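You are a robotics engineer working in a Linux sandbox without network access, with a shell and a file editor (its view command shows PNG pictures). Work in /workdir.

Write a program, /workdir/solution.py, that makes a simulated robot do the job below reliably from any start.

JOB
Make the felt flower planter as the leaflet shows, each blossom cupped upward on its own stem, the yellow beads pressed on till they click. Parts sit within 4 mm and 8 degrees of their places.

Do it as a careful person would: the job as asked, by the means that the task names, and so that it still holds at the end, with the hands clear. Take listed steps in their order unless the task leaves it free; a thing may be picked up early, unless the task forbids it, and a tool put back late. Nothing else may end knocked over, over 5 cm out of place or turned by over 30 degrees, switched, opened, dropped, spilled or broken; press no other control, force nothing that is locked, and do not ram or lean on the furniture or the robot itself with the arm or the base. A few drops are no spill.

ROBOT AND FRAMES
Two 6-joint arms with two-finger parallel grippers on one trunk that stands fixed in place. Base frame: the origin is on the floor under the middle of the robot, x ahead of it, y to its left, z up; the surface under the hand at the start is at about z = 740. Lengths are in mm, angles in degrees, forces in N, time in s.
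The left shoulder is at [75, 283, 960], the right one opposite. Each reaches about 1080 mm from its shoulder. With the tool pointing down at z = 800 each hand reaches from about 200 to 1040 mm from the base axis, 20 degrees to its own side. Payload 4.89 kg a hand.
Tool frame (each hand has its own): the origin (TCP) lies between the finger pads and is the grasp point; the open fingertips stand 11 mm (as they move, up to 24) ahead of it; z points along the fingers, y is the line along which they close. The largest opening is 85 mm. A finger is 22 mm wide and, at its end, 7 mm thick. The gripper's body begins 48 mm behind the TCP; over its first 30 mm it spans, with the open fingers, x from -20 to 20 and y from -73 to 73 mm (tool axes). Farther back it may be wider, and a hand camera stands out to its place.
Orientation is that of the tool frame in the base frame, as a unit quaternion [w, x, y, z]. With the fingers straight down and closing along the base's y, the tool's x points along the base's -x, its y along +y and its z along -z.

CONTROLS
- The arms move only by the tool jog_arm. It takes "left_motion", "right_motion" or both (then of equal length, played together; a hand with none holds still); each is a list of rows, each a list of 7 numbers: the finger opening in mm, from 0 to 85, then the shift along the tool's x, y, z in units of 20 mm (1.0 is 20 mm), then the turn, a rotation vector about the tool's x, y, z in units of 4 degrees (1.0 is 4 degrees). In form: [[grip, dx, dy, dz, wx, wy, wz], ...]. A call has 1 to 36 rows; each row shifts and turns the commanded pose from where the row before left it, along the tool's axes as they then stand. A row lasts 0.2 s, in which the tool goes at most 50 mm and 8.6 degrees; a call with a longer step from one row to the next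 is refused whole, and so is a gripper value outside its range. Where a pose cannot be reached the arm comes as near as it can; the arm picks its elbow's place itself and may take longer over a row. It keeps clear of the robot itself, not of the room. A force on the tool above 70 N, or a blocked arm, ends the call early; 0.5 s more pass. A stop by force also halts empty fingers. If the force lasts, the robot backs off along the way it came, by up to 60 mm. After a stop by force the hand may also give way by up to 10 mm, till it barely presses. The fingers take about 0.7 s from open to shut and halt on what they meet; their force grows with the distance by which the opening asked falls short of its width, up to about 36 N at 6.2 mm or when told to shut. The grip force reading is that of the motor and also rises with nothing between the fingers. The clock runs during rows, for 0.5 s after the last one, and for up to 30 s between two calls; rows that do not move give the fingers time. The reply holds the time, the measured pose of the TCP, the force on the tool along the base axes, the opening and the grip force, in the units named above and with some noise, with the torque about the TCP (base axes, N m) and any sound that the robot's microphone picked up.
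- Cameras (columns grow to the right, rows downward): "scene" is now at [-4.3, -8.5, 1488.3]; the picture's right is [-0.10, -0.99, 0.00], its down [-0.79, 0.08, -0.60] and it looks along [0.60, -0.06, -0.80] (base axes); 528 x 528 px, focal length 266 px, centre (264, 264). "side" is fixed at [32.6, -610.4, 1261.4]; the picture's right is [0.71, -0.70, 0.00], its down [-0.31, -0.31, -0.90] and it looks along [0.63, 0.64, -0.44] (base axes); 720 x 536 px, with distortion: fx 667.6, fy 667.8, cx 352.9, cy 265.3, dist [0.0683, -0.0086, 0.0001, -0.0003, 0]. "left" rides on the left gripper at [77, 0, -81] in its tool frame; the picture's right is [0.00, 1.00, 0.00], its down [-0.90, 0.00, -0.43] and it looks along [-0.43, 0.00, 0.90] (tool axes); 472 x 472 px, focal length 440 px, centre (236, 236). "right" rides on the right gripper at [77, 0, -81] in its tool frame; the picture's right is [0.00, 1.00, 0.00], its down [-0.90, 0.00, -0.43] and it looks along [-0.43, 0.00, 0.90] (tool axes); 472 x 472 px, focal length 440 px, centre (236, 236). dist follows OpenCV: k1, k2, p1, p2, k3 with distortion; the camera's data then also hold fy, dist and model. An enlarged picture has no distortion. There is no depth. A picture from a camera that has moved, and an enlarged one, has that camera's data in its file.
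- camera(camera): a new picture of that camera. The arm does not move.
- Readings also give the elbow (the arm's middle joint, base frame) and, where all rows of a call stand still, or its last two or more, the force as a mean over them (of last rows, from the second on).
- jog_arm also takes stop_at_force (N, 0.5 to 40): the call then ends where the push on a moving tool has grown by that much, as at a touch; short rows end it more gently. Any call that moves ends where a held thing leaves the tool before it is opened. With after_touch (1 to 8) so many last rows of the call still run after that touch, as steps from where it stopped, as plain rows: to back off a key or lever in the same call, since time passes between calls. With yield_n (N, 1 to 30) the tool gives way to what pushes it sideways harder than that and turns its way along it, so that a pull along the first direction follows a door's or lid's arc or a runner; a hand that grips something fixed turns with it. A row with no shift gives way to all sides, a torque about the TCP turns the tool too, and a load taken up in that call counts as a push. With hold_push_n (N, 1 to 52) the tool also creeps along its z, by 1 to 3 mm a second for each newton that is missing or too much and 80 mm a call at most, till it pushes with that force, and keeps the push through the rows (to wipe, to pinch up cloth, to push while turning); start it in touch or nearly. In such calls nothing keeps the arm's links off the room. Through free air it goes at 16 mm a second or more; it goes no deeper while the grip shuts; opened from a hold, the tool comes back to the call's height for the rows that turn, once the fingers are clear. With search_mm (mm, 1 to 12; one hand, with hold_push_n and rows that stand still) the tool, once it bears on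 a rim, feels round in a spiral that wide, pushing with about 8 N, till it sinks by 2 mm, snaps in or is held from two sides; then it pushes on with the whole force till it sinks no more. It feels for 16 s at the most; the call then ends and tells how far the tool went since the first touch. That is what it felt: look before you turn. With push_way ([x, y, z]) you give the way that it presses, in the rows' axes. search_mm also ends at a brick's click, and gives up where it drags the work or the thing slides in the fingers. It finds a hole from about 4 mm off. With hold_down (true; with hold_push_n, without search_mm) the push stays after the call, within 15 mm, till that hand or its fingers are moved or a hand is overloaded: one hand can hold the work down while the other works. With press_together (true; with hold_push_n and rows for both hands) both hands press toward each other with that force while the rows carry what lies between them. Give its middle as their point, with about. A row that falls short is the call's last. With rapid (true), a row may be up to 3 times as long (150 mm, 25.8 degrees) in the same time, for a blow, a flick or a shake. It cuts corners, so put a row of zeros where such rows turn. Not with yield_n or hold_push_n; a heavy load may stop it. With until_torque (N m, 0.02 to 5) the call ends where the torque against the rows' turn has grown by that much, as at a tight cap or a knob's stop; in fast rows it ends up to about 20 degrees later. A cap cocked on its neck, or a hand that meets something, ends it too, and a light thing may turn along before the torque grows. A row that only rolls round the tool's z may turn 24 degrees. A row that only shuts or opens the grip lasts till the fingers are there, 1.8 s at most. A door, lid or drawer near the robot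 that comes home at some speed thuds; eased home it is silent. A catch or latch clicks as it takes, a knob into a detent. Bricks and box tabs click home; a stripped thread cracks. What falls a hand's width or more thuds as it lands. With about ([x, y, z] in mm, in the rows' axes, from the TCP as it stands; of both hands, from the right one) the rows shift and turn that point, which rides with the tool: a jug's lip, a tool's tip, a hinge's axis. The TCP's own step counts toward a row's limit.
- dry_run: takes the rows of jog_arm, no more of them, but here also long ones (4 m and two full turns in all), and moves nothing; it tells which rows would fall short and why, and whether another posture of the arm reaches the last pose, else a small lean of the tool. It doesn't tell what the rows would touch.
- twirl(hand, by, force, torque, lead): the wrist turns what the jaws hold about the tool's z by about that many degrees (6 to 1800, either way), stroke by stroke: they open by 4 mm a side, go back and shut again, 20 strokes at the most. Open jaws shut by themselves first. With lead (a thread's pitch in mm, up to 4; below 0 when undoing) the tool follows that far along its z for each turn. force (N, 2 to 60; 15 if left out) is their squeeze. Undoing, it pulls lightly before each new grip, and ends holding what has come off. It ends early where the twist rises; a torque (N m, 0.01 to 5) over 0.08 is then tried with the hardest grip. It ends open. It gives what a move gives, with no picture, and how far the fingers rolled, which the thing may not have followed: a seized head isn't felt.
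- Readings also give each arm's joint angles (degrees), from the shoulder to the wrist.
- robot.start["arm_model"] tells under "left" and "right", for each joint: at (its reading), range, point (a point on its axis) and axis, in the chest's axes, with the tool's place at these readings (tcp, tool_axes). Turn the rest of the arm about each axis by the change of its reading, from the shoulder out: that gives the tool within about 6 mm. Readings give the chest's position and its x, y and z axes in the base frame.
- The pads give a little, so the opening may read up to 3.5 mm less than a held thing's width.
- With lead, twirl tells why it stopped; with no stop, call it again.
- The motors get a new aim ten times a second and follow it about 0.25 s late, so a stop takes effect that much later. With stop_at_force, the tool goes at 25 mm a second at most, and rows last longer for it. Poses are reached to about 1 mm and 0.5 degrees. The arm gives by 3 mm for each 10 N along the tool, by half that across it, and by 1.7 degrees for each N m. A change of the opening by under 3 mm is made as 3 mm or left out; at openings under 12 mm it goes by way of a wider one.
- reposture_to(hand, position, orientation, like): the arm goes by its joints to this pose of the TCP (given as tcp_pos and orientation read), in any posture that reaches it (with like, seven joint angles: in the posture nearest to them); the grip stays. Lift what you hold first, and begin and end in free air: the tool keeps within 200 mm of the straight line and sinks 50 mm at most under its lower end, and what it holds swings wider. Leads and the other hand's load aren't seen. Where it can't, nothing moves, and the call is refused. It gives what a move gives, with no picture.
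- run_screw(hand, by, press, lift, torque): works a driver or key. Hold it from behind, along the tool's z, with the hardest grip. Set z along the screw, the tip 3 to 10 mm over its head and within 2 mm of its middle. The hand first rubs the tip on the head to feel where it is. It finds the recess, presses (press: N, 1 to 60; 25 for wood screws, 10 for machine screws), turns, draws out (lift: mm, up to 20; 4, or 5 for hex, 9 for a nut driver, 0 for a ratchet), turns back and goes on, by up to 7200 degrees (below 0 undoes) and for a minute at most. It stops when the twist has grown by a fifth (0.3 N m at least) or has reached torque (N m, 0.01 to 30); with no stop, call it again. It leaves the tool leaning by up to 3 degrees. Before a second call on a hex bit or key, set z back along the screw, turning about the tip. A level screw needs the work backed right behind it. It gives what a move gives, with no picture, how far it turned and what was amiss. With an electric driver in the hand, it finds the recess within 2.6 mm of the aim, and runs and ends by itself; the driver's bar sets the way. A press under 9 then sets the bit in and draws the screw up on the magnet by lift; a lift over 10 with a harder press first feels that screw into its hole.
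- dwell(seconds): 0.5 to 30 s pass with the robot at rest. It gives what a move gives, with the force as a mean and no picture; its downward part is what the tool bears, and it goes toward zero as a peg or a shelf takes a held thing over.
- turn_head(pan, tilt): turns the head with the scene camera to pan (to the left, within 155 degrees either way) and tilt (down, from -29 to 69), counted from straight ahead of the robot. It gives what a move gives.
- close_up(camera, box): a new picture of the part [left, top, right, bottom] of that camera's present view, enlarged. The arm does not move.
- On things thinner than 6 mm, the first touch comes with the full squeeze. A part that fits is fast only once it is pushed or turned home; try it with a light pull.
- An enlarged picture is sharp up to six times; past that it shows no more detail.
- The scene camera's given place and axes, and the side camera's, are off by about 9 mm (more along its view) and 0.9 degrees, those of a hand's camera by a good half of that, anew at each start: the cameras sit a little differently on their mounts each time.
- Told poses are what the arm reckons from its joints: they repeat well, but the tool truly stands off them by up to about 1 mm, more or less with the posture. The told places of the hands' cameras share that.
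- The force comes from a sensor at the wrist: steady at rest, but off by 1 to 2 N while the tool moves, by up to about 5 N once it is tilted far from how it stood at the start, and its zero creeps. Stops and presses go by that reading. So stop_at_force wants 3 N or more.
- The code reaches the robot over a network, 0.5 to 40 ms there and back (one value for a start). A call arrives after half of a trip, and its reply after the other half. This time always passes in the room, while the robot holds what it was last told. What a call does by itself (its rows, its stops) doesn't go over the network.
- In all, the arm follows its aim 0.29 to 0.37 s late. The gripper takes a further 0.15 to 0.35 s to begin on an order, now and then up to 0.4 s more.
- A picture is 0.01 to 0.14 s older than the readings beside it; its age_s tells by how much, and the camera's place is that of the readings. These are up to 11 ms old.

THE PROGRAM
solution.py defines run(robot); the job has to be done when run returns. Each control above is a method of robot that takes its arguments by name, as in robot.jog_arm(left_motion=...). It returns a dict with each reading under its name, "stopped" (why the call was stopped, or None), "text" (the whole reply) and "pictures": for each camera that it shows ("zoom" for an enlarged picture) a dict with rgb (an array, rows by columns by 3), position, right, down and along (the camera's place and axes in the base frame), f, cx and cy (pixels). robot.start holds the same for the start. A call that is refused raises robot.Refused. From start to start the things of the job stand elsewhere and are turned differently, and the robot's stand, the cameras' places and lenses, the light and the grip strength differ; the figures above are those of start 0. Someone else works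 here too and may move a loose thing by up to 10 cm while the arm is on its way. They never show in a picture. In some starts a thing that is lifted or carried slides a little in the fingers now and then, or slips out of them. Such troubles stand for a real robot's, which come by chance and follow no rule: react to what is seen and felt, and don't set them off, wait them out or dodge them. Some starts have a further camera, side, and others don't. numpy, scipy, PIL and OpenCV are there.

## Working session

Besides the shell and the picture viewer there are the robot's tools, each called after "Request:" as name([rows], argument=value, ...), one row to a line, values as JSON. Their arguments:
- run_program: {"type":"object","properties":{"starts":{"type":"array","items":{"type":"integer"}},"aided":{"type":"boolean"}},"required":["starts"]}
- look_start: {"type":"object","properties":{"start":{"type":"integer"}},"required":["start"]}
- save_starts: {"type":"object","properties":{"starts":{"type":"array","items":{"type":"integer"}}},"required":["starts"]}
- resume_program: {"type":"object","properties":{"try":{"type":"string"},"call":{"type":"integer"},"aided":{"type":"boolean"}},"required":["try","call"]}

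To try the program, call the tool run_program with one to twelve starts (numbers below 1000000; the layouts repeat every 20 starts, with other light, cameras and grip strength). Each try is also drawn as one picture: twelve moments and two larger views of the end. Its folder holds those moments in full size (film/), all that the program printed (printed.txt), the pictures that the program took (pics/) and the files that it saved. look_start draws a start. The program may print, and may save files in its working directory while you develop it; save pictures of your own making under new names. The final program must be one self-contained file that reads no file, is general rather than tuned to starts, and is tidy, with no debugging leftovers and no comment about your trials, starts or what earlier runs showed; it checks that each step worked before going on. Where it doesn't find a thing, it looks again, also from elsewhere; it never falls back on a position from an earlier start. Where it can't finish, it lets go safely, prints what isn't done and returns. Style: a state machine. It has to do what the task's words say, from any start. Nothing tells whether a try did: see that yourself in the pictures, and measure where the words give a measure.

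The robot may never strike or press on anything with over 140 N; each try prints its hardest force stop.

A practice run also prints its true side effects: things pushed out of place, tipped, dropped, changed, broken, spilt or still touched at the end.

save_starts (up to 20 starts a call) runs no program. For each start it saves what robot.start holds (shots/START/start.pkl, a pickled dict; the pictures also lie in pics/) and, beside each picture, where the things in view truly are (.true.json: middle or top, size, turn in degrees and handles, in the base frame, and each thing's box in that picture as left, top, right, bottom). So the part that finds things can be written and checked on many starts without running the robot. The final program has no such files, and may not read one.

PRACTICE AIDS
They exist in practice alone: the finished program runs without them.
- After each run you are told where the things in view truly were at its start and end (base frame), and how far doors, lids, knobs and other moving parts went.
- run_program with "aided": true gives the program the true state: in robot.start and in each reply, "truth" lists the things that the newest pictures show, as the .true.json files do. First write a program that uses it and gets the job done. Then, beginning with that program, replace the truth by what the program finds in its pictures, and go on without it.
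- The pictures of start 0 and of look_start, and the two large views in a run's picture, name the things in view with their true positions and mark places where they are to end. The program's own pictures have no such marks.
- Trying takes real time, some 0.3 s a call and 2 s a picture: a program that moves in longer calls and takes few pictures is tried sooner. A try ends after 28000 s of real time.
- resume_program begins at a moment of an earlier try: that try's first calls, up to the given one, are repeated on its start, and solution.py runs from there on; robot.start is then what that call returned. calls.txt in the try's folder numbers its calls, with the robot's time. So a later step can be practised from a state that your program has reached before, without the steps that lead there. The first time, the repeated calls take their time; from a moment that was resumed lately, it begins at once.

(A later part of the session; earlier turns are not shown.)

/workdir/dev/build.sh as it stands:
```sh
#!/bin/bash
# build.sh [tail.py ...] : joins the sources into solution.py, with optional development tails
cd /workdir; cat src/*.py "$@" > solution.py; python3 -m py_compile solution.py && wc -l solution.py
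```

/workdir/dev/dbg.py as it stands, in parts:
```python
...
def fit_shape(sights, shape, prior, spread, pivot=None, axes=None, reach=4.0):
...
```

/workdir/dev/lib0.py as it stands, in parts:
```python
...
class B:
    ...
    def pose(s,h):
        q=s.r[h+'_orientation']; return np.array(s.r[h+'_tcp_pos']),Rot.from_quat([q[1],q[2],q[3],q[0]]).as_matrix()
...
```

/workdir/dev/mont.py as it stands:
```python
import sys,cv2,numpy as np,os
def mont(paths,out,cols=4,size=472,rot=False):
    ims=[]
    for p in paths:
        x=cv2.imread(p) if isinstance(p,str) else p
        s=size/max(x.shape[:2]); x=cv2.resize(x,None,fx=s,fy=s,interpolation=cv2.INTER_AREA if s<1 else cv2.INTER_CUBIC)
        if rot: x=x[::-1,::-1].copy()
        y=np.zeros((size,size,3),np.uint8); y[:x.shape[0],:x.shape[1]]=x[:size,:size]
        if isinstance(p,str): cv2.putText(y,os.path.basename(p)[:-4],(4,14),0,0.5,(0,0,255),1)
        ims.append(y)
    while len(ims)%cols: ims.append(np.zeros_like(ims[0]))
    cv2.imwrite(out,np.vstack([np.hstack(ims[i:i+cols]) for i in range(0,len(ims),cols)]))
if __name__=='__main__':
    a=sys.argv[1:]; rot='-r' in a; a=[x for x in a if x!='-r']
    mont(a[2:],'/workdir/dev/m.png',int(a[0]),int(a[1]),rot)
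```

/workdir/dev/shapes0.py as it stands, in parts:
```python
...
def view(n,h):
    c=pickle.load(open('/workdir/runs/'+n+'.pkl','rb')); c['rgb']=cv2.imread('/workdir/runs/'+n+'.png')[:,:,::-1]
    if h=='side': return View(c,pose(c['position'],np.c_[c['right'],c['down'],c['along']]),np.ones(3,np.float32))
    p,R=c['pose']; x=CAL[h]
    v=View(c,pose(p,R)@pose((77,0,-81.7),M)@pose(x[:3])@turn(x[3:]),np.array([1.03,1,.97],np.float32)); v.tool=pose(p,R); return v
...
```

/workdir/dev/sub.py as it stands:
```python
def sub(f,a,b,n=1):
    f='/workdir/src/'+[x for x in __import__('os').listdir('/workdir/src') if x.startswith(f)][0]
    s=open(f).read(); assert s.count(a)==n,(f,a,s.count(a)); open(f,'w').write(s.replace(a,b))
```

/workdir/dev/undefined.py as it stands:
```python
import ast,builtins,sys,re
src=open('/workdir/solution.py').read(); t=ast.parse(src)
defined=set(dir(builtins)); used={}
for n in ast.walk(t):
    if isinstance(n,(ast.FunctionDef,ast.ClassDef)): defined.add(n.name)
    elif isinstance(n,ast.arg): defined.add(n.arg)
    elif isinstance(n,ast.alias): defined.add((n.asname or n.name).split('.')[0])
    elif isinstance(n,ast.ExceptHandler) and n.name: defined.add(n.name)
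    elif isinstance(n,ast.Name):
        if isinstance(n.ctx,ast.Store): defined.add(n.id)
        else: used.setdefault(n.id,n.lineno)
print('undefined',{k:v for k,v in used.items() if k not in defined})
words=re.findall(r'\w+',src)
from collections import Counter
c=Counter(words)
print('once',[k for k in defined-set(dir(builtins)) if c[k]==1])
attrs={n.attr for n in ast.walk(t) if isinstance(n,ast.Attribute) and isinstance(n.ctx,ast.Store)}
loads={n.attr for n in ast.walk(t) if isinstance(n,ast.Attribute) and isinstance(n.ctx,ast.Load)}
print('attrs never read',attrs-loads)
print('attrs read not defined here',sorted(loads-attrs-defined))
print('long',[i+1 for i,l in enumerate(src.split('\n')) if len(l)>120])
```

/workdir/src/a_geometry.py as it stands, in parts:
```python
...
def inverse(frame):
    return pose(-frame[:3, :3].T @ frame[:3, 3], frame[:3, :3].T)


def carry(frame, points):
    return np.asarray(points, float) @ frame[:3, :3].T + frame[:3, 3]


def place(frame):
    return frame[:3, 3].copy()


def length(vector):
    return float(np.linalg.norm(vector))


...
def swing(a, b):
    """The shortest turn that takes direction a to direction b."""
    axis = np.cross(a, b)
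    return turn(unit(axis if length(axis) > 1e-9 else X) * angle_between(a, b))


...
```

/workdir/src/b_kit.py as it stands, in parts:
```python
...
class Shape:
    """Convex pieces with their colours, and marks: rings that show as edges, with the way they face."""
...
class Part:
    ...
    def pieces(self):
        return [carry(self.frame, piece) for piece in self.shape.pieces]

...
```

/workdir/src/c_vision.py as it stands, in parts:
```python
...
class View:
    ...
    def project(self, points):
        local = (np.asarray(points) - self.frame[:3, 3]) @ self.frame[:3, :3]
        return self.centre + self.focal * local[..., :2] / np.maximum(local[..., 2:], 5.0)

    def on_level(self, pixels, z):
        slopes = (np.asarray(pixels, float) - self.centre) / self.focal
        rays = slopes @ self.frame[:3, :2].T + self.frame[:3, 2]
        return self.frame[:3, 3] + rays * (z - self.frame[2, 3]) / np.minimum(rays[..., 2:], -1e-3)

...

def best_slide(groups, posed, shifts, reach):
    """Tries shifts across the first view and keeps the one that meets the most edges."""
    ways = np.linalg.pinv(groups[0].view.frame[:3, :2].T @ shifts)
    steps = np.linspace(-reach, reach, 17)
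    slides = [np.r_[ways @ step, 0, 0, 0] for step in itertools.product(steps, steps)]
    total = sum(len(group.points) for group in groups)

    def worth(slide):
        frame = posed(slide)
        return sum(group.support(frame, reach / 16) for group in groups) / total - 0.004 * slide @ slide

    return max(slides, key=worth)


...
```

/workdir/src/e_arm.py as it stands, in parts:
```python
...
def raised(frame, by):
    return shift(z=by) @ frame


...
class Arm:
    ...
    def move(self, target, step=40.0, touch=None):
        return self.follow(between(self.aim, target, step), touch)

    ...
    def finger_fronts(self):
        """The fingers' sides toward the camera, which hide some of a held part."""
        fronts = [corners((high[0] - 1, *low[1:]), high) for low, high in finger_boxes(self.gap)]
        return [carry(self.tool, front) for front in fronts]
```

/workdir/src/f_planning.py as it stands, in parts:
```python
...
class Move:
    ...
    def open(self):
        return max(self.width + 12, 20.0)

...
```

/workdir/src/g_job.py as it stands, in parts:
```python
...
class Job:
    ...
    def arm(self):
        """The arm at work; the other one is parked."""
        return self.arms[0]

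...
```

```bash
cd /workdir; sed -n 331,660p src/g_job.py
```

```text
        room = self.room(part)
        spots = [self.kit @ shift(x - 45 * (part.kind != 'bead'), y, TABLE_TOP) for x, y in SPARE_SPOTS]
        spots = [spot for spot in spots if room.tree.query(place(spot))[0] > 50 + part.shape.size / 2]
        return sorted(spots, key=lambda spot: length(place(spot) - part.middle()))[:9:3]

    def options(self, part, room):
        """Lists of moves, the best first: straight to its place if its turn has come, else to a spare spot."""
        due = part is self.waiting()[0]
        home = raised(self.home(part), LEFT_SHORT.get(part.kind, 0))
        if due and lean(part.frame) < (20 if part.blossom else 10):
            yield moves_upright(part, home)
        moves = holds(part, room)
        if due and part.pegged:
            yield moves_tilted(part, moves, home)
        yield moves_aside(part, moves, self.spare_spots(part))

    def make_plan(self, part):
        """Allows less for the leaflet, and at last lets the fingers brush a cup under the part, till there is a way."""
        def cups_under(frame):
            return [other for other in self.placed(part)
                    if other.blossom and other.rests == 'fitted' and length(other.middle() - place(frame)) < 30]

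        brushed = [[]] * len(LEAFLET_FEET) + [cups_under(part.frame)]
        for self.leaflet_foot, cups in zip(LEAFLET_FEET + LEAFLET_FEET[:1], brushed):
            # The cup under a small blossom or a bead in its place is allowed for in LEFT_SHORT.
            put_room = self.room(part, *cups_under(self.home(part)))
            planner = Planner(self.arms, self.room(part, *cups), put_room, variety=max(self.tries[part] - 2, 0) / 2)
            for moves in self.options(part, planner.pick_room):
                if plan := planner.best(moves):
                    return plan
        return None

    def way_to(self, part):
        """The part and a plan for it, else a neighbour that is in the way and a plan for setting that aside."""
        if plan := self.make_plan(part):
            return part, plan
        neighbours = [other for other in self.placed(part) if other.rests != 'fitted' and other.gap_to(part) < 45]
        if neighbours and holds(part, self.room(part, *neighbours)):
            for neighbour in sorted(neighbours, key=part.gap_to):
                if plan := self.make_plan(neighbour):
                    return neighbour, plan
        return part, None

    def locate(self):
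        """Plans the grasp, and measures the part again from just above it."""
        part, plan = self.part, self.plan = self.way_to(self.part)
        if plan is None:
            return State.PUSH
        plan.arm.grip = plan.move.open
        self.go(plan.arm, raised(plan.pick, LOOK_HEIGHT))
        rooted = part.pegged and part.rests != 'loose'
        turnable = bool(part.period) or 10 < lean(part.frame) < 170
        tilt = 0.0 if part.rests == 'loose' and lean(part.frame) < 3 else 1.5
        fit = self.measure(part, plan.source, (2, 2, 0.3, tilt, tilt, 5 * turnable), np.zeros(3) if rooted else None)
        if not fit.good:
            part.lose()
            raise Trouble('it is not where it was')
        gripped = carry(inverse(plan.move.hold), Z * tip_reach(plan.move.width))
        yaw = rotation_vector(fit.frame @ inverse(plan.source))[2] * turnable
        stand = turn(Z * yaw) @ pose(axes=plan.source[:3, :3])
        moved = (carry(fit.frame, gripped) - carry(plan.source, gripped)) * (1, 1, 0)
        part.frame = plan.source = pose(carry(plan.source, gripped) + moved - carry(stand, gripped)) @ stand
        return State.PICK

    def push(self):
        """Pushes a part that no hand can take into the open, with the shut fingertips."""
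        part, self.leaflet_foot = self.part, LEAFLET_FEET[1]
        way = plan_push(self.arms, part, self.room(part), self.tries[part]) if part.rests == 'loose' else None
        self.felt = []
        if way is None:
            raise Trouble('neither hand can get at it')
        arm, (over_start, start, end, over_end) = way
        self.tries[part] += 1
        arm.set_grip(0)
        self.go(arm, over_start)
        arm.move(start, 5, TOUCH)
        if arm.tool[2, 3] < start[2, 3] + 2:
            arm.move(raised(end, arm.aim[2, 3] - start[2, 3]), 5, 2 * TOUCH)
        arm.move(pose(place(over_end) - place(end)) @ arm.aim, 10)
        part.lose()
        return State.CHOOSE

    def pick(self):
        arm, part, plan = self.arm, self.part, self.plan
        # Where the pads have only a low rim to meet, their tips go right down to the surface.
        down = raised(plan.pick, -0.8 * (part.rests == 'loose' and part.kind != 'bead'))
        over = raised(down, arm.aim[2, 3] - down[2, 3])
        if arm.follow(between(arm.aim, over, 5) + between(over, down, 5), TOUCH) and arm.tool[2, 3] > down[2, 3] + 3:
            self.felt.append(arm.fingertips())
            raise Trouble('the fingers met something on the way down')
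        arm.set_grip(plan.move.width - SQUEEZE[part.kind])
        if not arm.squeezing or arm.opening > plan.move.width + 3:
            raise Trouble(f'the fingers closed to {arm.opening} mm')
        if part.kind == 'bead' and arm.opening < plan.move.width - 1.5:
            part.frame = raised(part.frame, -2.5)
            raise Trouble('the fingers have only its top')
        arm.load, arm.width, arm.hold = part, plan.move.width, inverse(arm.tool) @ part.frame
        arm.hold[1, 3] = plan.move.hold[1, 3]
        part.rests, self.misses, self.felt = 'hand', 0, []
        arm.move(raised(arm.aim, part.travel + 10), 10)
        return State.AIM if plan.move.home else State.SET_DOWN

    def set_down(self):
        """Carries the held part to a spare spot, from where it is taken afresh."""
        arm, part = self.arm, self.part
        self.tries[part] += 1
        if self.misses:
            part.frame = arm.tool @ arm.hold
            held = Move([raised(part.frame, 60)], [], arm.hold, arm.width)
            plan = Planner([arm], self.room(), self.room()).best(moves_aside(part, [held], self.spare_spots(part)))
            if plan is None:
                return State.LOWER
            self.plan = plan
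        self.go(arm, raised(self.plan.goal @ inverse(arm.hold), 15))
        return State.LOWER

    def lower(self):
        """Lowers the held part till it rests on something, and lets go."""
        arm, part = self.arm, self.part
        points = np.vstack([carry(arm.hold, part.shape.points), hand_model(round(arm.width))[1]])
        room, resting = self.room(), raised(arm.aim, -heights(self.kit, carry(arm.aim, points)).min() - 0.3)
        with suppress(Trouble):
            arm.follow(list(itertools.takewhile(lambda tool: room.reaches(arm, tool), between(arm.aim, resting, 3)))
                       or [arm.aim], TOUCH)
        self.let_go()
        part.lose()
        arm.move(arm.aim @ shift(z=-50), 15)
        return State.CHOOSE

    # Fitting a part ---------------------------------------------------------------------------

    def aim(self):
        """Holds the part over its hole or pin, and measures both."""
        arm, part = self.arm, self.part
        self.entry = pose(carry(self.home(part), Z * part.travel), self.plan.goal[:3, :3])
        hover, room = hovering(self.entry @ inverse(arm.hold), *HOVER[part.kind]), self.room()
        hovers = [raised(hover, by) for by in range(3 * self.misses, 80, 8)]
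        self.go(arm, next((tool for tool in hovers if room.for_arm(arm, tool) > 8), hovers[0]))
        view = self.measure_load()
        if part.pegged and (view is None or self.misses or lean(arm.tool) < 160):
            return State.FEEL
        if view is None:
            raise Trouble('it is not where it was in the fingers')
        return State.INSERT

    def feel(self):
        """Measures again with the part's foot resting beside its hole: one picture can't tell a swing from a slide."""
        arm = self.arm
        way = place(hovering(pose(place(self.entry), arm.aim[:3, :3]), 12, 0)) - place(arm.aim @ arm.hold)
        arm.move(pose(way * (1, 1, 0)) @ arm.aim)
        if not arm.move(raised(arm.aim, way[2] - 8), 2, TOUCH):
            raise Trouble('its foot has not met the planter')
        self.note_touch()
        view = self.measure_load()
        if view is None:
            raise Trouble('it is not where it was in the fingers')
        frame = arm.tool @ arm.hold
        arm.hold = inverse(arm.tool) @ pose(view.on_level(view.project(place(frame)), self.entry[2, 3]), frame[:3, :3])
        arm.move(raised(arm.aim, 12))
        return State.INSERT

    def note_touch(self):
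        """The foot's touch at the entry's height tells how far the part has slid."""
        hold = self.plan.move.hold
        self.arm.hold = hold @ shift(z=self.entry[2, 3] - (self.arm.tool @ hold)[2, 3])

    def measure_load(self):
        """Measures the part in the hand, and its hole or pin, in one picture. Returns that, if it shows the part."""
        arm = self.arm
        shapes = self.part.held_shapes(arm.hold[1, :3], arm.opening / arm.width)
        foot = carry(arm.tool @ arm.hold, shapes[0].points[shapes[0].points[:, 2] < 80])
        view = arm.look(np.vstack([foot, carry(self.entry, lathe((0, 8), (-12, 8)))]), 6 + 14 * min(self.misses, 2))
        fit = self.fit_held(view, shapes)
        if not fit.good:
            arm.hold = self.plan.move.hold
            return None
        arm.hold = inverse(arm.tool) @ fit.frame
        self.entry[:2, 3] = self.find_mouth(view)[:2]
        return view

    def fit_held(self, view, shapes):
        """Fits the part in the fingers, where it may have swung about the pads."""
        arm, part = self.arm, self.part
        pads = arm.tool @ shift(z=tip_reach(arm.width) - 5)
        spread = 1.5, 0.5, 1.0 if part.blossom else 0.1, 1.0, 3.0, 2.0 * bool(part.period)
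        swings = np.arange(-25, 25, 0.2) if part.kind == 'stem' else (0, -5, 5, -10, 10, -16, 16, -24, 24)
        priors = [pads @ turn(Y * by) @ inverse(pads) @ arm.tool @ arm.hold for by in swings]
        if part.kind == 'stem':
            priors = ending_at_foot(view, priors, arm.tool[:3, 1])
        best = Fit(None)
        for prior, shape in itertools.product(priors, shapes):
            fit = fit_shape([(view, arm.finger_fronts())], shape, prior, spread,
                            carry(inverse(prior), place(pads)), arm.tool[:3, :3], reach=5)
            best = fit if fit.share > best.share + 0.05 else best
            if best.share > 0.62:
                break
        return best

    def find_mouth(self, view):
        """Where the hole or the pin's top is. Both are known beforehand, so one that is hidden does no harm."""
        part, entry, hiders = self.part, self.entry, self.arm.hiders()
        if part.pegged:
            eyelet = eyelet_shape(part.column + 4 * (part.kind == 'stem'))
            fit = fit_shape([(view, hiders)], eyelet, entry, (1.5, 1.5, 0.1, 0, 0, 0), reach=3)
            return place(fit.frame if fit.good else entry)
        stem = next(stem for stem in self.parts if stem.kind == 'stem' and stem.column == part.column)
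        shape = stem_shape(stem.sort, stem.shape.top - (45 if part.kind == 'large' else part.travel))
        fit = fit_shape([(view, hiders)], shape, self.home(stem), (0.3, 0.3, 0.2, 1.2, 1.2, 0), np.zeros(3), reach=6)
        if not fit.good and not self.misses:
            raise Trouble('its stem is not seen')
        return carry(fit.frame if fit.good else stem.frame, Z * stem.shape.top)

    def insert(self):
        arm, part = self.arm, self.part
        entry = self.entry if part.period else pose(place(self.entry)) @ turn(Z * heading(arm.tool @ arm.hold))
        nudge = carry(turn(Z * yaw_of(arm.tool)), (*NUDGES[self.misses % len(NUDGES)], 0))
        at_mouth = pose(nudge) @ entry @ inverse(arm.hold)
        over, level = raised(at_mouth, 5), raised(at_mouth, arm.aim[2, 3] - at_mouth[2, 3])
        depth, arm.clicked = part.travel - LEFT_SHORT.get(part.kind, -1.0), False
        arm.move(level, 15)
        touched = arm.move(over, 4, TOUCH)
        if not touched:
            arm.settle(over, place(arm.hold))
            touched = arm.move(raised(arm.aim, at_mouth[2, 3] - depth - arm.aim[2, 3]), 2, TOUCH)
        reached = at_mouth[2, 3] - arm.tool[2, 3]
        if touched and reached < min(depth - 1, 4.5):
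            if reached < -0.5:
                self.note_touch()
            raise Trouble(f'it stopped {depth - reached:.0f} mm short')
        # A stem that leans in its hole is drawn upright.
        upright = (place(self.home(part)) - place(entry)) * (1, 1, 0)
        if part.blossom and length(upright) > 1.2:
            arm.move(pose(upright) @ arm.aim, 1)
        self.let_go()
        part.rests, part.clicked = 'fitted', arm.clicked
        arm.move(raised(arm.aim, LOOK_HEIGHT), 20)
        if lean(arm.tool) < 165:
            return State.CHOOSE
        return State.PRESS if part.kind == 'bead' and not part.clicked else State.VERIFY

    def press(self):
        """Pushes a bead home with the shut fingertips, harder and harder till it clicks."""
        arm, part = self.arm, self.part
        seat = carry(self.home(part), Z * 2.5)
        fit = self.measure(part, pose((*place(part.frame)[:2], seat[2])), (2, 2, 0.5, 2, 2, 0))
        if not fit.good:
            part.lose()
            raise Trouble('it has not stayed on its stem')
        part.frame, arm.clicked = fit.frame, False
        arm.set_grip(0)
        on_top = tool_pose(carry(part.frame, Z * BEAD_HEIGHT) + Z * tip_reach(0), yaw_of(arm.aim))
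        arm.move(raised(on_top, 6))
        arm.move(raised(on_top, -8), 2, TOUCH)
        arm.press(PRESS_FORCES, on_top)
        part.clicked, arm.grip = arm.clicked, 30.0
        arm.move(raised(on_top, LOOK_HEIGHT - 10), 10)
        if not part.clicked:
            part.lose()
            raise Trouble('it has not clicked')
        return State.VERIFY

    def verify(self):
        """Checks that the part sits in its place. One that sits badly is taken out and fitted again."""
        part = self.part
        spread = (0.4, 0.4, 2, 2, 2, 6) if part.pegged else (2, 2, 1, 3, 3, 6)
        fit = self.measure(part, self.home(part, part.frame), spread, np.zeros(3), reach=5)
        if not fit.good:
            part.lose()
            raise Trouble('it is not seen in its place')
        part.frame = fit.frame
        shift_off, turn_off = self.off_home(part)
        if part.kind != 'bead' and (shift_off > 3.5 or turn_off > 6):
            print(f'{part}: it is {shift_off:.0f} mm and {turn_off:.0f} degrees off')
            self.tries[part] += 1
            return State.LOCATE if self.tries[part] <= TRIES else State.CHOOSE
        part.done = True
        return State.CHOOSE

    # Ending and starting afresh ---------------------------------------------------------------

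    def recover(self):
        arm = self.arm
        giving_up = self.tries[self.part] > TRIES
        if not all(each.calibrated for each in self.arms):
            self.kit = self.kit if any(each.calibrated for each in self.arms) or giving_up else None
            return State.FINISH if giving_up else State.FIND_KIT if self.kit is None else State.CALIBRATE
        if arm.load:
            with suppress(Trouble):
                arm.move(raised(arm.aim, 20), 10)
            if arm.squeezing:
                self.misses += 1
                if self.plan.move.home and self.misses < len(NUDGES) and not giving_up:
                    return State.AIM
                return State.SET_DOWN if self.tries[self.part] < TRIES + 6 else State.LOWER
            self.note_fall()
        elif self.part.rests == 'loose' and self.tries[self.part] % 2 == 0:
            self.part.lose()
        if self.plan and arm.grip < self.plan.move.release:
            arm.set_grip(self.plan.move.release)
        with suppress(Trouble):
            arm.move(raised(arm.aim, 50), 15)
        return State.CHOOSE

    def note_fall(self):
        """The load has left the fingers. It is sought, and the parts that it may have hit are checked again."""
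        arm, part = self.arm, self.part
        part.frame, arm.load = arm.tool @ arm.hold, None
        part.lose()
        uppermost = {(other.column, other.kind == 'leaf'): other for other in self.parts if other.done}
        for other in uppermost.values():
            if other.kind != 'bead' and length((other.middle() - part.last_seen)[:2]) < 90:
                other.done = False

    def finish(self):
        if self.kit is not None:
            self.arm.follow(self.room().route(self.arm, self.arm.parking))
        return State.END


def run(robot):
    Job(robot).run()
```

```bash
cd /workdir; cat dev/dbg.py dev/t0.py dev/t5.py dev/t4.py dev/t9.py; grep -n "felt: \|short\|Trouble\|leaf of flower 3" runs/024_start2/log.txt | head -60
```

```text
# ---- development only ----
import os, time as _time, pickle as _pickle
np.set_printoptions(suppress=True, precision=2, linewidth=200)
_log = open('log.txt', 'w')
_J = {}
def L(*a):
    t = _J['t'] if 't' in _J else 0
    print(f'{t:7.1f}', *a, file=_log, flush=True)
_n = [0]
_fit = fit_shape
def fit_shape(sights, shape, prior, spread, pivot=None, axes=None, reach=4.0):
    r = _fit(sights, shape, prior, spread, pivot, axes, reach)
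    if _J.get('state') == 'calibrate':
        return r
    if _J.get('state') == 'search' and not _J.get('all'):
        return r
    view, hiders = sights[0]
    _n[0] += 1
    name = f"{_n[0]:03d}_{_J.get('state')}"
    img = np.ascontiguousarray(view.raw[:, :, ::-1]).copy()
    for fr, col in ((prior, (0, 0, 255)), (r.frame, (0, 255, 255))):
        pts, _, _ = outline(view, shape, fr, 5)
        hid = view.cover(hiders)
        px = view.project(carry(fr, pts))
        for p in px[view.lookup(hid, px) == 0] if len(px) else []:
            img[int(round(p[1])), int(round(p[0]))] = col
            if col[1]: cv2.circle(img, (int(round(p[0])), int(round(p[1]))), 1, col, -1)
    cv2.putText(img, f'{r.share:.2f} {r.count}', (4, 460), 0, 0.6, (255, 255, 0), 2)
    cv2.imwrite(name + '.jpg', img, [1, 85])
    if KEEP or not r.good:
        _pickle.dump(dict(views=[(dict(rgb=cv2.imencode('.png', v.raw)[1], f=v.focal, cx=v.centre[0] + .5, cy=v.centre[1] + .5), v.frame, v.cast, h) for v, h in sights],
                          shape=(shape.pieces, shape.colours, shape.marks), prior=prior, spread=spread, pivot=pivot, axes=axes, reach=reach), open(name + '.pkl', 'wb'))
    A = np.eye(3) if axes is None else axes
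    c = shape.middle if pivot is None else pivot
    L('   fit', name, f'share {r.share:.2f} n {r.count}', 'd', A.T @ (carry(r.frame, c) - carry(prior, c)), 'rot', A.T @ rotation_vector(r.frame @ inverse(prior)), 'at', carry(r.frame, shape.middle))
    return r
KEEP = True
_vinit = View.__init__
def _vi(self, picture, frame, cast):
    _vinit(self, picture, frame, cast); self.raw = np.array(picture['rgb'])
View.__init__ = _vi
_look = Arm.look
def _lk(self, points=None, margin=6.0):
    v = _look(self, points, margin)
    if points is None or _J.get('state') == 'search':
        _n[0] += 1
        name = f"{_n[0]:03d}_{_J.get('state')}_view"
        cv2.imwrite(name + '.png', v.raw[:, :, ::-1])
        _pickle.dump((dict(f=v.focal, cx=v.centre[0] + .5, cy=v.centre[1] + .5), v.frame, v.cast, self.tool, _J['job'].kit), open(name + '.pkl', 'wb'))
    return v
Arm.look = _lk
_jog = Arm.jog
def _jg(self, rows, **o):
    s = _jog(self, rows, **o)
    r = self.reply; _J['t'] = r['time']
    extra = [l for l in r['text'].split('\n') if not l.startswith(('left', 'right', 'chest', 'head', 'time', 'truth')) and l.strip()]
    L(f'      {self.name[0]} {len(rows)} {o or ""}', place(self.tool), f'yaw {yaw_of(self.tool):.1f} tilt {180 - lean(self.tool):.1f} open {self.opening} gf', r[self.name + '_finger_force'], 'F', r[self.name + '_force'], extra or '')
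    return s
Arm.jog = _jg
_sm = solve_mount
def solve_mount(shots, mount, kit):
    r = _sm(shots, mount, kit)
    L('   mount', place(inverse(mount) @ r[0]), rotation_vector(inverse(mount) @ r[0]), 'kit', place(r[1]), heading(r[1]), 'rms', r[2], [len(s[2]) for s in shots])
    return r
def _wrap(name):
    f = getattr(Job, name)
    def g(self):
        _J['state'] = name; _J['job'] = self
        L(name.upper(), self.part or '', f'cpu {_time.process_time():.0f}')
        if name in ('locate', 'search', 'set_down', 'recover'):
            _n[0] += 1
            idx = lambda p: None if p is None else self.parts.index(p)
            _pickle.dump(dict(kit=self.kit, part=idx(self.part), tries={idx(k): v for k, v in self.tries.items()}, foot=self.leaflet_foot,
                              arms=[dict(name=a.name, mount=a.mount, bias=a.bias, grip=a.grip, cast=a.cast, aim=a.aim, hold=a.hold, width=a.width, load=idx(a.load)) for a in self.arms],
                              parts=[(p.frame, p.rests, p.last_seen, p.done, p.clicked) for p in self.parts]), open(f'{_n[0]:03d}_{name}.job', 'wb'))
        if 'STOP' in globals() and STOP(self, name):
            return State.END
        try:
            return f(self)
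        except Exception as e:
            L('   !!!', repr(e))
            raise
    setattr(Job, name, g)
for _s in State:
    if _s is not State.END: _wrap(_s.name.lower())
_ex = Job.examine
def _exm(self, part, first):
    L('   examine', part, first.spot, f'area {first.area:.0f}')
    r = _ex(self, part, first)
    L('   ->', r, *((part.middle(), 'axis', part.frame[:3, 2]) if r else ()))
    return r
Job.examine = _exm
_fl = fit_loose
def fit_loose(sightings, kit, part):
    r = _fl(sightings, kit, part)
    ims = []
    for s in sightings:
        img = np.ascontiguousarray(s.view.raw[:, :, ::-1]).copy()
        for p in s.view.project(carry(r.frame, outline(s.view, part.shape, r.frame, 5)[0])):
            cv2.circle(img, (int(round(p[0])), int(round(p[1]))), 1, (0, 0, 255), -1)
        ims.append(img)
    _n[0] += 1
    cv2.imwrite(f'{_n[0]:03d}_loose.jpg', np.hstack(ims), [1, 85])
    L(f'   loose {_n[0]:03d} share {r.share:.2f} n {r.count}')
    return r
_mp = Job.make_plan
def _mkp(self, part):
    p = _mp(self, part)
    if p is None:
        L('   no plan for', part)
        return p
    put = p.goal @ inverse(p.move.hold)
    L(f'   plan {part}: {p.arm.name} home {p.move.home} width {p.move.width:.1f} cost {p.cost:.1f} pick yaw {yaw_of(p.pick):.0f} tilt {180 - lean(p.pick):.0f} put yaw {yaw_of(put):.0f} tilt {180 - lean(put):.0f} lean {lean(p.source):.0f}->{lean(p.goal):.0f} foot {self.leaflet_foot}')
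    return p
Job.make_plan = _mkp
_nt = Job.feel
def _fl2(self):
    before = self.arm.hold.copy()
    r = _nt(self)
    L('   felt: foot moved by', self.arm.tool[:3, :3] @ (place(self.arm.hold) - place(before)), 'turned', rotation_vector(self.arm.hold @ inverse(before)))
    return r
Job.feel = _fl2
KEEP = False

# grips parts higher than the program believes, as if they had slid down
_pick = Job.pick
_slid = set()
def _pickhigh(self):
    part = self.part
    rng = np.random.default_rng([int(abs(self.robot.start['pictures']['scene']['position'][0]) * 100), self.parts.index(part)])
    if part not in _slid and self.plan.move.home:
        _slid.add(part)
        by = rng.uniform(0.1, 1) * {'leaf': 24, 'stem': 17, 'large': 3, 'small': 3, 'bead': 3.5}[part.kind]
        L('   SLIDE', part, by)
        print('SLIDE', part, round(by, 1))
        part.frame = self.plan.source = raised(self.plan.source, by)
    return _pick(self)
Job.pick = _pickhigh
KEEP = False
def STOP(job, name): return name == 'choose' and all(p.done for p in job.parts if p.kind in ('leaf', 'stem'))

# lets parts fall on their way, to practise the recovery
_aim = Job.aim
_dropped = set()
def _aimdrop(self):
    part, arm = self.part, self.arm
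    rng = np.random.default_rng([int(abs(self.robot.start['pictures']['scene']['position'][0]) * 100), self.parts.index(part)])
    if part in _dropped or rng.uniform() > DROP.get(part.kind, 0):
        return _aim(self)
    _dropped.add(part)
    entry = pose(carry(self.home(part), Z * part.travel), self.plan.goal[:3, :3])
    way = self.room().route(arm, raised(hovering(entry @ inverse(arm.hold), *HOVER[part.kind]), 10))
    arm.follow(way[:rng.integers(1, len(way) + 1)])
    grip = arm.grip
    L('   DROP', part, place(arm.tool @ arm.hold))
    print('DROP', part)
    arm.set_grip(arm.opening + 9)
    arm.move(raised(arm.aim, 45))
    arm.set_grip(grip)
    raise Trouble('dropped on purpose')
Job.aim = _aimdrop
DROP = dict(leaf=0.4, stem=0.4, large=0.4, small=0.4, bead=0.4)
KEEP = False
TRIES = 8
KEEP = False
# lays every leaf and two stems on spare spots first
_laid = set()
_options = Job.options
def _opt(self, part, room):
    if part in _laid or self.parts.index(part) > 5:
        yield from _options(self, part, room)
        return
    yield moves_aside(part, holds(part, room), self.spare_spots(part))
Job.options = _opt
_lower = Job.lower
def _low(self):
    if self.part not in _laid and self.part.kind == 'leaf' and self.parts.index(self.part) != 3:
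        # lets it fall from a little higher, rolled, so that it lies flat
        self.arm.move(raised(self.arm.aim, 22))
        self.arm.move(turn(Z * 0) @ pose(place(self.arm.aim)) @ turn((self.arm.aim @ self.arm.hold)[:3, 2] * 32) @ pose(axes=self.arm.aim[:3, :3]))
        self.let_go(); self.part.lose(); self.arm.move(self.arm.aim @ shift(z=-50), 15); _laid.add(self.part)
        return State.CHOOSE
    _laid.add(self.part)
    return _lower(self)
Job.lower = _low
def STOP(job, name): return name == 'choose' and all(p.done for p in job.parts[:6])
81:  133.6    felt: foot moved by [-0.83  0.26  0.5 ] turned [1.11 1.13 1.97]
136:  206.1    felt: foot moved by [-0.99  0.29  0.45] turned [-0.13  2.89  0.7 ]
149:  216.0 LOCATE leaf of flower 3 cpu 27
150:  216.0    plan leaf of flower 3: left home False width 4.0 cost 7.0 pick yaw -90 tilt 28 put yaw -90 tilt 62 lean 0->90 foot 188.0
153:  226.5 PICK leaf of flower 3 cpu 33
157:  232.2 SET_DOWN leaf of flower 3 cpu 33
163:  241.9 CHOOSE leaf of flower 3 cpu 33
164:  241.9 SEARCH leaf of flower 3 cpu 33
166:  246.3    examine leaf of flower 3 [459.25   1.45 741.2 ] area 707
172:  255.3 CHOOSE leaf of flower 3 cpu 35
173:  255.3 LOCATE leaf of flower 3 cpu 35
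174:  255.3    plan leaf of flower 3: left home True width 24.1 cost 13.3 pick yaw -67 tilt 52 put yaw 11 tilt 43 lean 95->0 foot 188.0
177:  264.0 PICK leaf of flower 3 cpu 37
181:  270.0 AIM leaf of flower 3 cpu 37
185:  276.1 FEEL leaf of flower 3 cpu 37
191:  282.3    felt: foot moved by [ 2.5   0.03 -0.64] turned [-0.67 -3.48 -1.08]
192:  282.3 INSERT leaf of flower 3 cpu 37
196:  286.2    !!! Trouble('it stopped 14 mm short')
197:  286.2 RECOVER leaf of flower 3 cpu 37
199:  287.2 AIM leaf of flower 3 cpu 37
203:  288.6 FEEL leaf of flower 3 cpu 37
209:  295.0    felt: foot moved by [ 0.02 -0.62  0.2 ] turned [-0.6  -3.65 -1.61]
210:  295.0 INSERT leaf of flower 3 cpu 37
214:  298.5    !!! Trouble('it stopped 15 mm short')
215:  298.5 RECOVER leaf of flower 3 cpu 37
217:  299.5 AIM leaf of flower 3 cpu 37
222:  300.9 FEEL leaf of flower 3 cpu 37
228:  307.7    felt: foot moved by [7.17 1.22 0.63] turned [ 1.13 -9.03  0.57]
229:  307.7 INSERT leaf of flower 3 cpu 38
233:  311.2    !!! Trouble('it stopped 15 mm short')
234:  311.2 RECOVER leaf of flower 3 cpu 38
236:  312.2 AIM leaf of flower 3 cpu 38
240:  313.6 FEEL leaf of flower 3 cpu 38
246:  320.5    felt: foot moved by [ 2.02  0.18 -0.53] turned [-1.78 -1.73 -1.96]
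247:  320.5 INSERT leaf of flower 3 cpu 38
251:  324.4    !!! Trouble('it stopped 14 mm short')
252:  324.4 RECOVER leaf of flower 3 cpu 38
254:  325.4 AIM leaf of flower 3 cpu 38
258:  326.9 FEEL leaf of flower 3 cpu 38
264:  334.2    felt: foot moved by [4.9  0.84 0.5 ] turned [ -1.44 -12.    -1.63]
265:  334.2 INSERT leaf of flower 3 cpu 38
269:  337.6    !!! Trouble('it stopped 15 mm short')
270:  337.6 RECOVER leaf of flower 3 cpu 38
272:  338.7 AIM leaf of flower 3 cpu 38
276:  340.1 FEEL leaf of flower 3 cpu 38
282:  347.6    felt: foot moved by [ 4.91  0.86 -1.18] turned [-1.81 -6.01 -1.93]
283:  347.6 INSERT leaf of flower 3 cpu 38
287:  351.7    !!! Trouble('it stopped 14 mm short')
288:  351.7 RECOVER leaf of flower 3 cpu 38
290:  352.7 SET_DOWN leaf of flower 3 cpu 38
292:  358.6 LOWER leaf of flower 3 cpu 38
296:  363.2 CHOOSE leaf of flower 3 cpu 39
297:  363.2 SEARCH leaf of flower 3 cpu 39
299:  367.7    examine leaf of flower 3 [426.47  20.33 741.2 ] area 755
305:  377.0 CHOOSE leaf of flower 3 cpu 40
306:  377.0 LOCATE leaf of flower 3 cpu 40
307:  377.0    plan leaf of flower 3: left home True width 24.4 cost 14.3 pick yaw 91 tilt 52 put yaw 4 tilt 43 lean 95->0 foot 188.0
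310:  382.4 PICK leaf of flower 3 cpu 42
314:  388.1 AIM leaf of flower 3 cpu 42
318:  393.7 FEEL leaf of flower 3 cpu 42
```

```bash
cd /workdir; sed -n 173,232p runs/024_start2/log.txt | cut -c1-220; ls runs/024_start2 | head -100 | tr '\n' ' '
```

```text
  255.3 LOCATE leaf of flower 3 cpu 35
  255.3    plan leaf of flower 3: left home True width 24.1 cost 13.3 pick yaw -67 tilt 52 put yaw 11 tilt 43 lean 95->0 foot 188.0
  264.0       l 26  [461.21  -8.79 820.48] yaw -67.2 tilt 51.8 open 36.4 gf 0.1 F [-2.5, -2.2, -1.1] 
  264.0    fit 069_locate share 0.98 n 334 d [ 0.12  0.02 -0.28] rot [-1.48  0.37  0.03] at [453.41  11.07 746.36]
  264.0 PICK leaf of flower 3 cpu 37
  267.4       l 13 {'stop_at_force': 4.0} [461.51  -8.39 764.48] yaw -67.2 tilt 52.0 open 36.4 gf 0.1 F [-2.5, -1.9, -1.0] 
  268.8       l 1  [461.51  -8.59 764.78] yaw -67.2 tilt 52.0 open 18.5 gf 6.7 F [-2.5, -2.1, 0.3] 
  270.0       l 3  [461.41  -8.39 788.28] yaw -67.2 tilt 52.0 open 18.5 gf 6.5 F [-2.3, -1.6, -1.6] 
  270.0 AIM leaf of flower 3 cpu 37
  276.1       l 27  [576.06  13.13 870.38] yaw 10.6 tilt 43.3 open 18.5 gf 7.1 F [-1.2, -1.0, -0.1] 
  276.1    fit 070_aim share 0.65 n 297 d [-2.4   0.08  0.09] rot [ 0.33 11.86  2.61] at [596.25  16.42 851.01]
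  276.1    fit 071_aim share 0.64 n 44 d [-0.41 -0.41 -0.01] rot [0. 0. 0.] at [582.98  13.74 784.19]
  276.1 FEEL leaf of flower 3 cpu 37
  277.0       l 1  [582.26  13.01 870.18] yaw 10.5 tilt 43.2 open 18.5 gf 6.6 F [-1.8, -0.5, -0.4] 
  281.3       l 21 {'stop_at_force': 4.0} [582.16  12.11 838.98] yaw 10.6 tilt 43.3 open 18.5 gf 7.2 F [-1.3, -1.1, 0.4] ["stopped in row 19 (left hand): the force on the tool changed by as much as was asked; the command
  281.3    fit 072_feel share 0.68 n 318 d [-1.12 -0.26  0.09] rot [-0.52  8.39  1.52] at [602.87  15.42 819.28]
  281.3    fit 073_feel share 0.78 n 47 d [-0.72  0.32 -0.02] rot [0. 0. 0.] at [582.26  14.07 784.19]
  282.3       l 1  [582.16  12.21 850.58] yaw 10.6 tilt 43.3 open 18.5 gf 7.0 F [-1.1, -0.7, -0.7] 
  282.3    felt: foot moved by [ 2.5   0.03 -0.64] turned [-0.67 -3.48 -1.08]
  282.3 INSERT leaf of flower 3 cpu 37
  283.3       l 2  [559.65  10.57 851.38] yaw 12.5 tilt 50.9 open 18.5 gf 6.7 F [-1.3, -0.6, -0.2] 
  284.5       l 3 {'stop_at_force': 4.0} [559.45  10.27 841.28] yaw 12.2 tilt 51.6 open 18.5 gf 6.4 F [-1.6, -0.6, -0.6] 
  286.2       l 11 {'stop_at_force': 4.0} [559.35  10.47 835.48] yaw 12.2 tilt 51.6 open 18.5 gf 6.9 F [-1.6, -0.8, 0.7] ["stopped in row 6 (left hand): the force on the tool changed by as much as was asked; the commande
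  286.2    !!! Trouble('it stopped 14 mm short')
  286.2 RECOVER leaf of flower 3 cpu 37
  287.2       l 2  [559.25  10.47 854.98] yaw 12.2 tilt 51.5 open 18.5 gf 6.8 F [-1.4, -0.8, -0.9] 
  287.2 AIM leaf of flower 3 cpu 37
  288.6       l 4  [572.46  13.54 869.88] yaw 12.0 tilt 51.5 open 18.5 gf 7.1 F [-1.6, -0.5, -0.6] 
  288.6    fit 075_aim share 0.70 n 265 d [-1.25  0.16  0.07] rot [0.98 4.15 1.65] at [596.08  17.06 853.7 ]
  288.6    fit 076_aim share 0.71 n 40 d [-0.52 -0.2  -0.02] rot [0. 0. 0.] at [582.87  13.96 784.19]
  288.6 FEEL leaf of flower 3 cpu 37
  289.5       l 1  [573.26  13.33 869.78] yaw 12.0 tilt 51.5 open 18.5 gf 6.8 F [-1.7, -0.7, -0.5] 
  294.1       l 22 {'stop_at_force': 4.0} [573.36  13.63 835.58] yaw 12.0 tilt 51.5 open 18.5 gf 7.1 F [-1.2, -0.9, 0.3] ["stopped in row 20 (left hand): the force on the tool changed by as much as was asked; the command
  294.1    fit 077_feel share 0.67 n 287 d [-1.42 -0.27  0.08] rot [-0.13  8.88  1.6 ] at [596.81  17.09 819.05]
  294.1    fit 078_feel share 0.84 n 42 d [-1.44 -0.06 -0.04] rot [0. 0. 0.] at [581.43  13.9  784.17]
  295.0       l 1  [573.16  13.93 847.58] yaw 12.0 tilt 51.4 open 18.5 gf 6.7 F [-1.1, -0.3, -0.8] 
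  295.0    felt: foot moved by [ 0.02 -0.62  0.2 ] turned [-0.6  -3.65 -1.61]
  295.0 INSERT leaf of flower 3 cpu 37
  295.8       l 1  [559.85  10.37 847.28] yaw 12.1 tilt 51.7 open 18.5 gf 6.8 F [-1.0, -0.6, -0.7] 
  296.8       l 2 {'stop_at_force': 4.0} [559.75   9.97 840.88] yaw 12.5 tilt 51.6 open 18.5 gf 6.7 F [-1.8, -0.7, -0.2] 
  298.5       l 11 {'stop_at_force': 4.0} [559.65  10.37 835.48] yaw 12.4 tilt 51.6 open 18.5 gf 6.6 F [-1.3, -0.9, 1.1] ["stopped in row 6 (left hand): the force on the tool changed by as much as was asked; the commande
  298.5    !!! Trouble('it stopped 15 mm short')
  298.5 RECOVER leaf of flower 3 cpu 37
  299.5       l 2  [559.85   9.97 855.08] yaw 12.4 tilt 51.6 open 18.5 gf 6.9 F [-0.9, -0.8, -0.5] 
  299.5 AIM leaf of flower 3 cpu 37
  300.9       l 4  [573.76  13.83 872.38] yaw 12.4 tilt 52.1 open 18.5 gf 7.3 F [-1.7, -0.9, -0.7] 
  300.9    fit 080_aim share 0.61 n 269 d [-1.15  0.22  0.08] rot [1.1  7.81 1.95] at [595.32  17.44 856.65]
  300.9    fit 081_aim share 0.84 n 267 d [ 0.78 -0.14  0.02] rot [-0.79  1.11  0.32] at [594.68  17.2  855.95]
  300.9    fit 082_aim share 0.66 n 41 d [-0.54  0.12 -0.01] rot [0. 0. 0.] at [582.85  14.28 784.19]
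  300.9 FEEL leaf of flower 3 cpu 37
  301.8       l 1  [574.76  13.63 872.28] yaw 12.4 tilt 52.1 open 18.5 gf 7.1 F [-1.6, -0.8, -0.5] 
  306.8       l 23 {'stop_at_force': 4.0} [574.76  13.73 835.48] yaw 12.4 tilt 52.1 open 18.5 gf 6.7 F [-1.2, -0.9, 0.2] ["stopped in row 22 (left hand): the force on the tool changed by as much as was asked; the command
  306.8    fit 083_feel share 0.64 n 264 d [-0.   -0.29  0.06] rot [-0.    0.94  2.45] at [598.19  17.53 819.09]
  306.8    fit 084_feel share 0.84 n 39 d [-1.12 -0.2  -0.04] rot [0. 0. 0.] at [581.73  14.08 784.17]
  307.7       l 1  [574.66  13.83 847.18] yaw 12.4 tilt 52.1 open 18.5 gf 6.8 F [-0.9, -0.7, -0.8] 
  307.7    felt: foot moved by [7.17 1.22 0.63] turned [ 1.13 -9.03  0.57]
  307.7 INSERT leaf of flower 3 cpu 38
  308.7       l 2  [559.96  10.87 846.88] yaw 13.4 tilt 43.9 open 18.5 gf 6.9 F [-0.9, -0.9, -0.3] 
  309.5       l 1 {'stop_at_force': 4.0} [560.25  10.67 843.98] yaw 13.4 tilt 43.9 open 18.5 gf 6.7 F [-1.2, -0.8, -0.3] 
  311.2       l 11 {'stop_at_force': 4.0} [560.15  10.67 838.68] yaw 13.4 tilt 43.9 open 18.5 gf 7.0 F [-1.0, -0.6, 0.2] ["stopped in row 6 (left hand): the force on the tool changed by as much as was asked; the commande
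001_calibrate_view.pkl 001_calibrate_view.png 002_calibrate_view.pkl 002_calibrate_view.png 003_calibrate_view.pkl 003_calibrate_view.png 004_calibrate_view.pkl 004_calibrate_view.png 005_calibrate_view.pkl 005_calibrate_view.png 006_calibrate_view.pkl 006_calibrate_view.png 007_calibrate_view.pkl 007_calibrate_view.png 008_calibrate_view.pkl 008_calibrate_view.png 009_calibrate_view.pkl 009_calibrate_view.png 010_calibrate_view.pkl 010_calibrate_view.png 011_search.job 012_search_view.pkl 012_search_view.png 013_search_view.pkl 013_search_view.png 014_search_view.pkl 014_search_view.png 015_search_view.pkl 015_search_view.png 016_search_view.pkl 016_search_view.png 017_search_view.pkl 017_search_view.png 018_search_view.pkl 018_search_view.png 019_search_view.pkl 019_search_view.png 020_search_view.pkl 020_search_view.png 021_search_view.pkl 021_search_view.png 022_locate.job 023_locate.jpg 024_set_down.job 025_search.job 026_search_view.pkl 026_search_view.png 027_search_view.pkl 027_search_view.png 028_search_view.pkl 028_search_view.png 029_search_view.pkl 029_search_view.png 030_search_view.pkl 030_search_view.png 031_loose.jpg 032_locate.job 033_locate.jpg 034_aim.jpg 035_aim.jpg 036_aim.jpg 037_feel.jpg 038_feel.jpg 039_verify.jpg 040_locate.job 041_locate.jpg 042_set_down.job 043_search.job 044_search_view.pkl 044_search_view.png 045_search_view.pkl 045_search_view.png 046_search_view.pkl 046_search_view.png 047_search_view.pkl 047_search_view.png 048_search_view.pkl 048_search_view.png 049_loose.jpg 050_locate.job 051_locate.jpg 052_aim.jpg 053_aim.jpg 054_aim.jpg 055_feel.jpg 056_feel.jpg 057_verify.jpg 058_locate.job 059_locate.jpg 060_set_down.job 061_search.job 062_search_view.pkl 062_search_view.png 063_search_view.pkl 063_search_view.png 064_search_view.pkl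 064_search_view.png 065_search_view.pkl 065_search_view.png 066_search_view.pkl 
```

```bash
cd /workdir; python3 dev/mont.py 3 472 runs/024_start2/070_aim.jpg runs/024_start2/072_feel.jpg runs/024_start2/073_feel.jpg runs/024_start2/077_feel.jpg runs/024_start2/081_aim.jpg runs/024_start2/083_feel.jpg
```

```text
(no output)
```

View /workdir/dev/m.png

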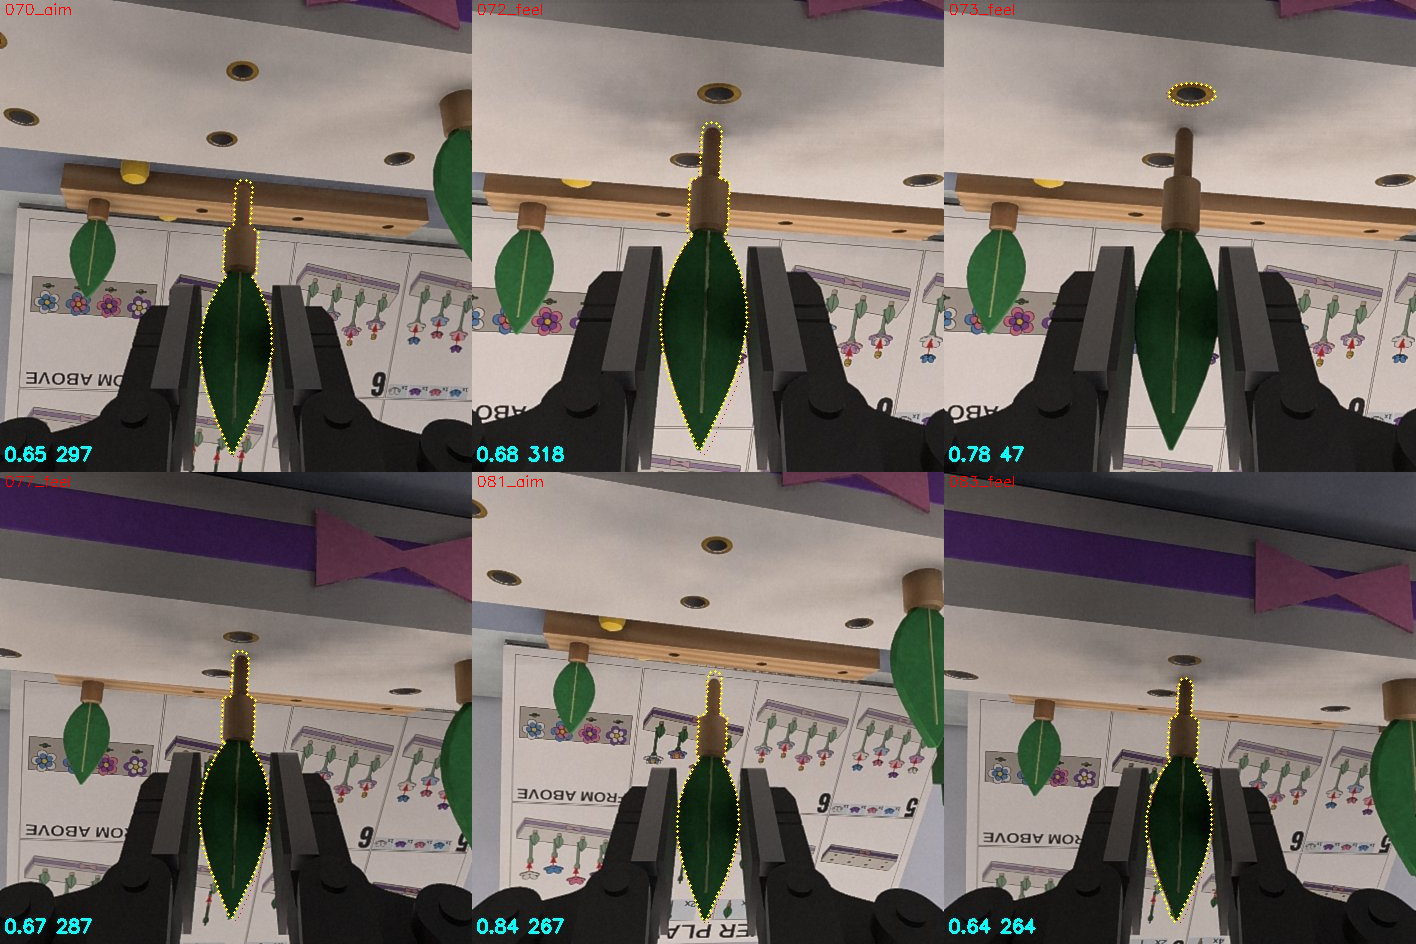

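```bash
cd /workdir; cat > /tmp/e1.py <<'EOF'
exec(open('/workdir/dev/sub.py').read())
sub('g', """        frame = arm.tool @ arm.hold
        arm.hold = inverse(arm.tool) @ pose(view.on_level(view.project(place(frame)), self.entry[2, 3]), frame[:3, :3])
        arm.move(raised(arm.aim, 12))
""", """        frame = arm.tool @ arm.hold
        foot = view.on_level(foot_pixel(view, self.part.shape, frame, arm.finger_fronts()), self.entry[2, 3])
        pivot = carry(frame, Z * max(inverse(arm.hold)[2, 3], 40))
        arm.hold = inverse(arm.tool) @ pose(foot, (swing(frame[:3, 2], pivot - foot) @ frame)[:3, :3])
        arm.move(raised(arm.aim, 12))
""")
sub('c', """def best_slide(""", """def foot_pixel(view, shape, frame, hiders):
    \"\"\"Where a shape's foot shows, from its lowest piece alone: felt that is squashed changes its length.\"\"\"
    lowest = np.argmin([piece[:, 2].min() for piece in shape.pieces])
    others = [carry(frame, piece) for k, piece in enumerate(shape.pieces) if k != lowest]
    foot = Shape([shape.pieces[lowest]], [shape.colours[lowest]])
    fit = fit_shape([(view, hiders + others)], foot, frame, (1, 1, 3, 0, 0, 0), axes=frame[:3, :3], reach=3)
    return view.project(place(fit.frame))


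def best_slide(""")
EOF
python3 /tmp/e1.py; cat dev/sub.py; dev/build.sh dev/dbg.py dev/t9.py; python3 dev/undefined.py | grep -v "attrs read" | head
```

```text
def sub(f,a,b,n=1):
    f='/workdir/src/'+[x for x in __import__('os').listdir('/workdir/src') if x.startswith(f)][0]
    s=open(f).read(); assert s.count(a)==n,(f,a,s.count(a)); open(f,'w').write(s.replace(a,b))
2251 solution.py
undefined {}
once ['__str__', 'insert', 'find_kit', 'verify', '__post_init__', 'finish', 'os']
attrs never read set()
long [361, 805, 1197, 1282, 1374, 2138, 2139, 2142, 2156, 2163, 2164, 2170, 2180, 2181, 2182, 2220, 2227, 2245]
```

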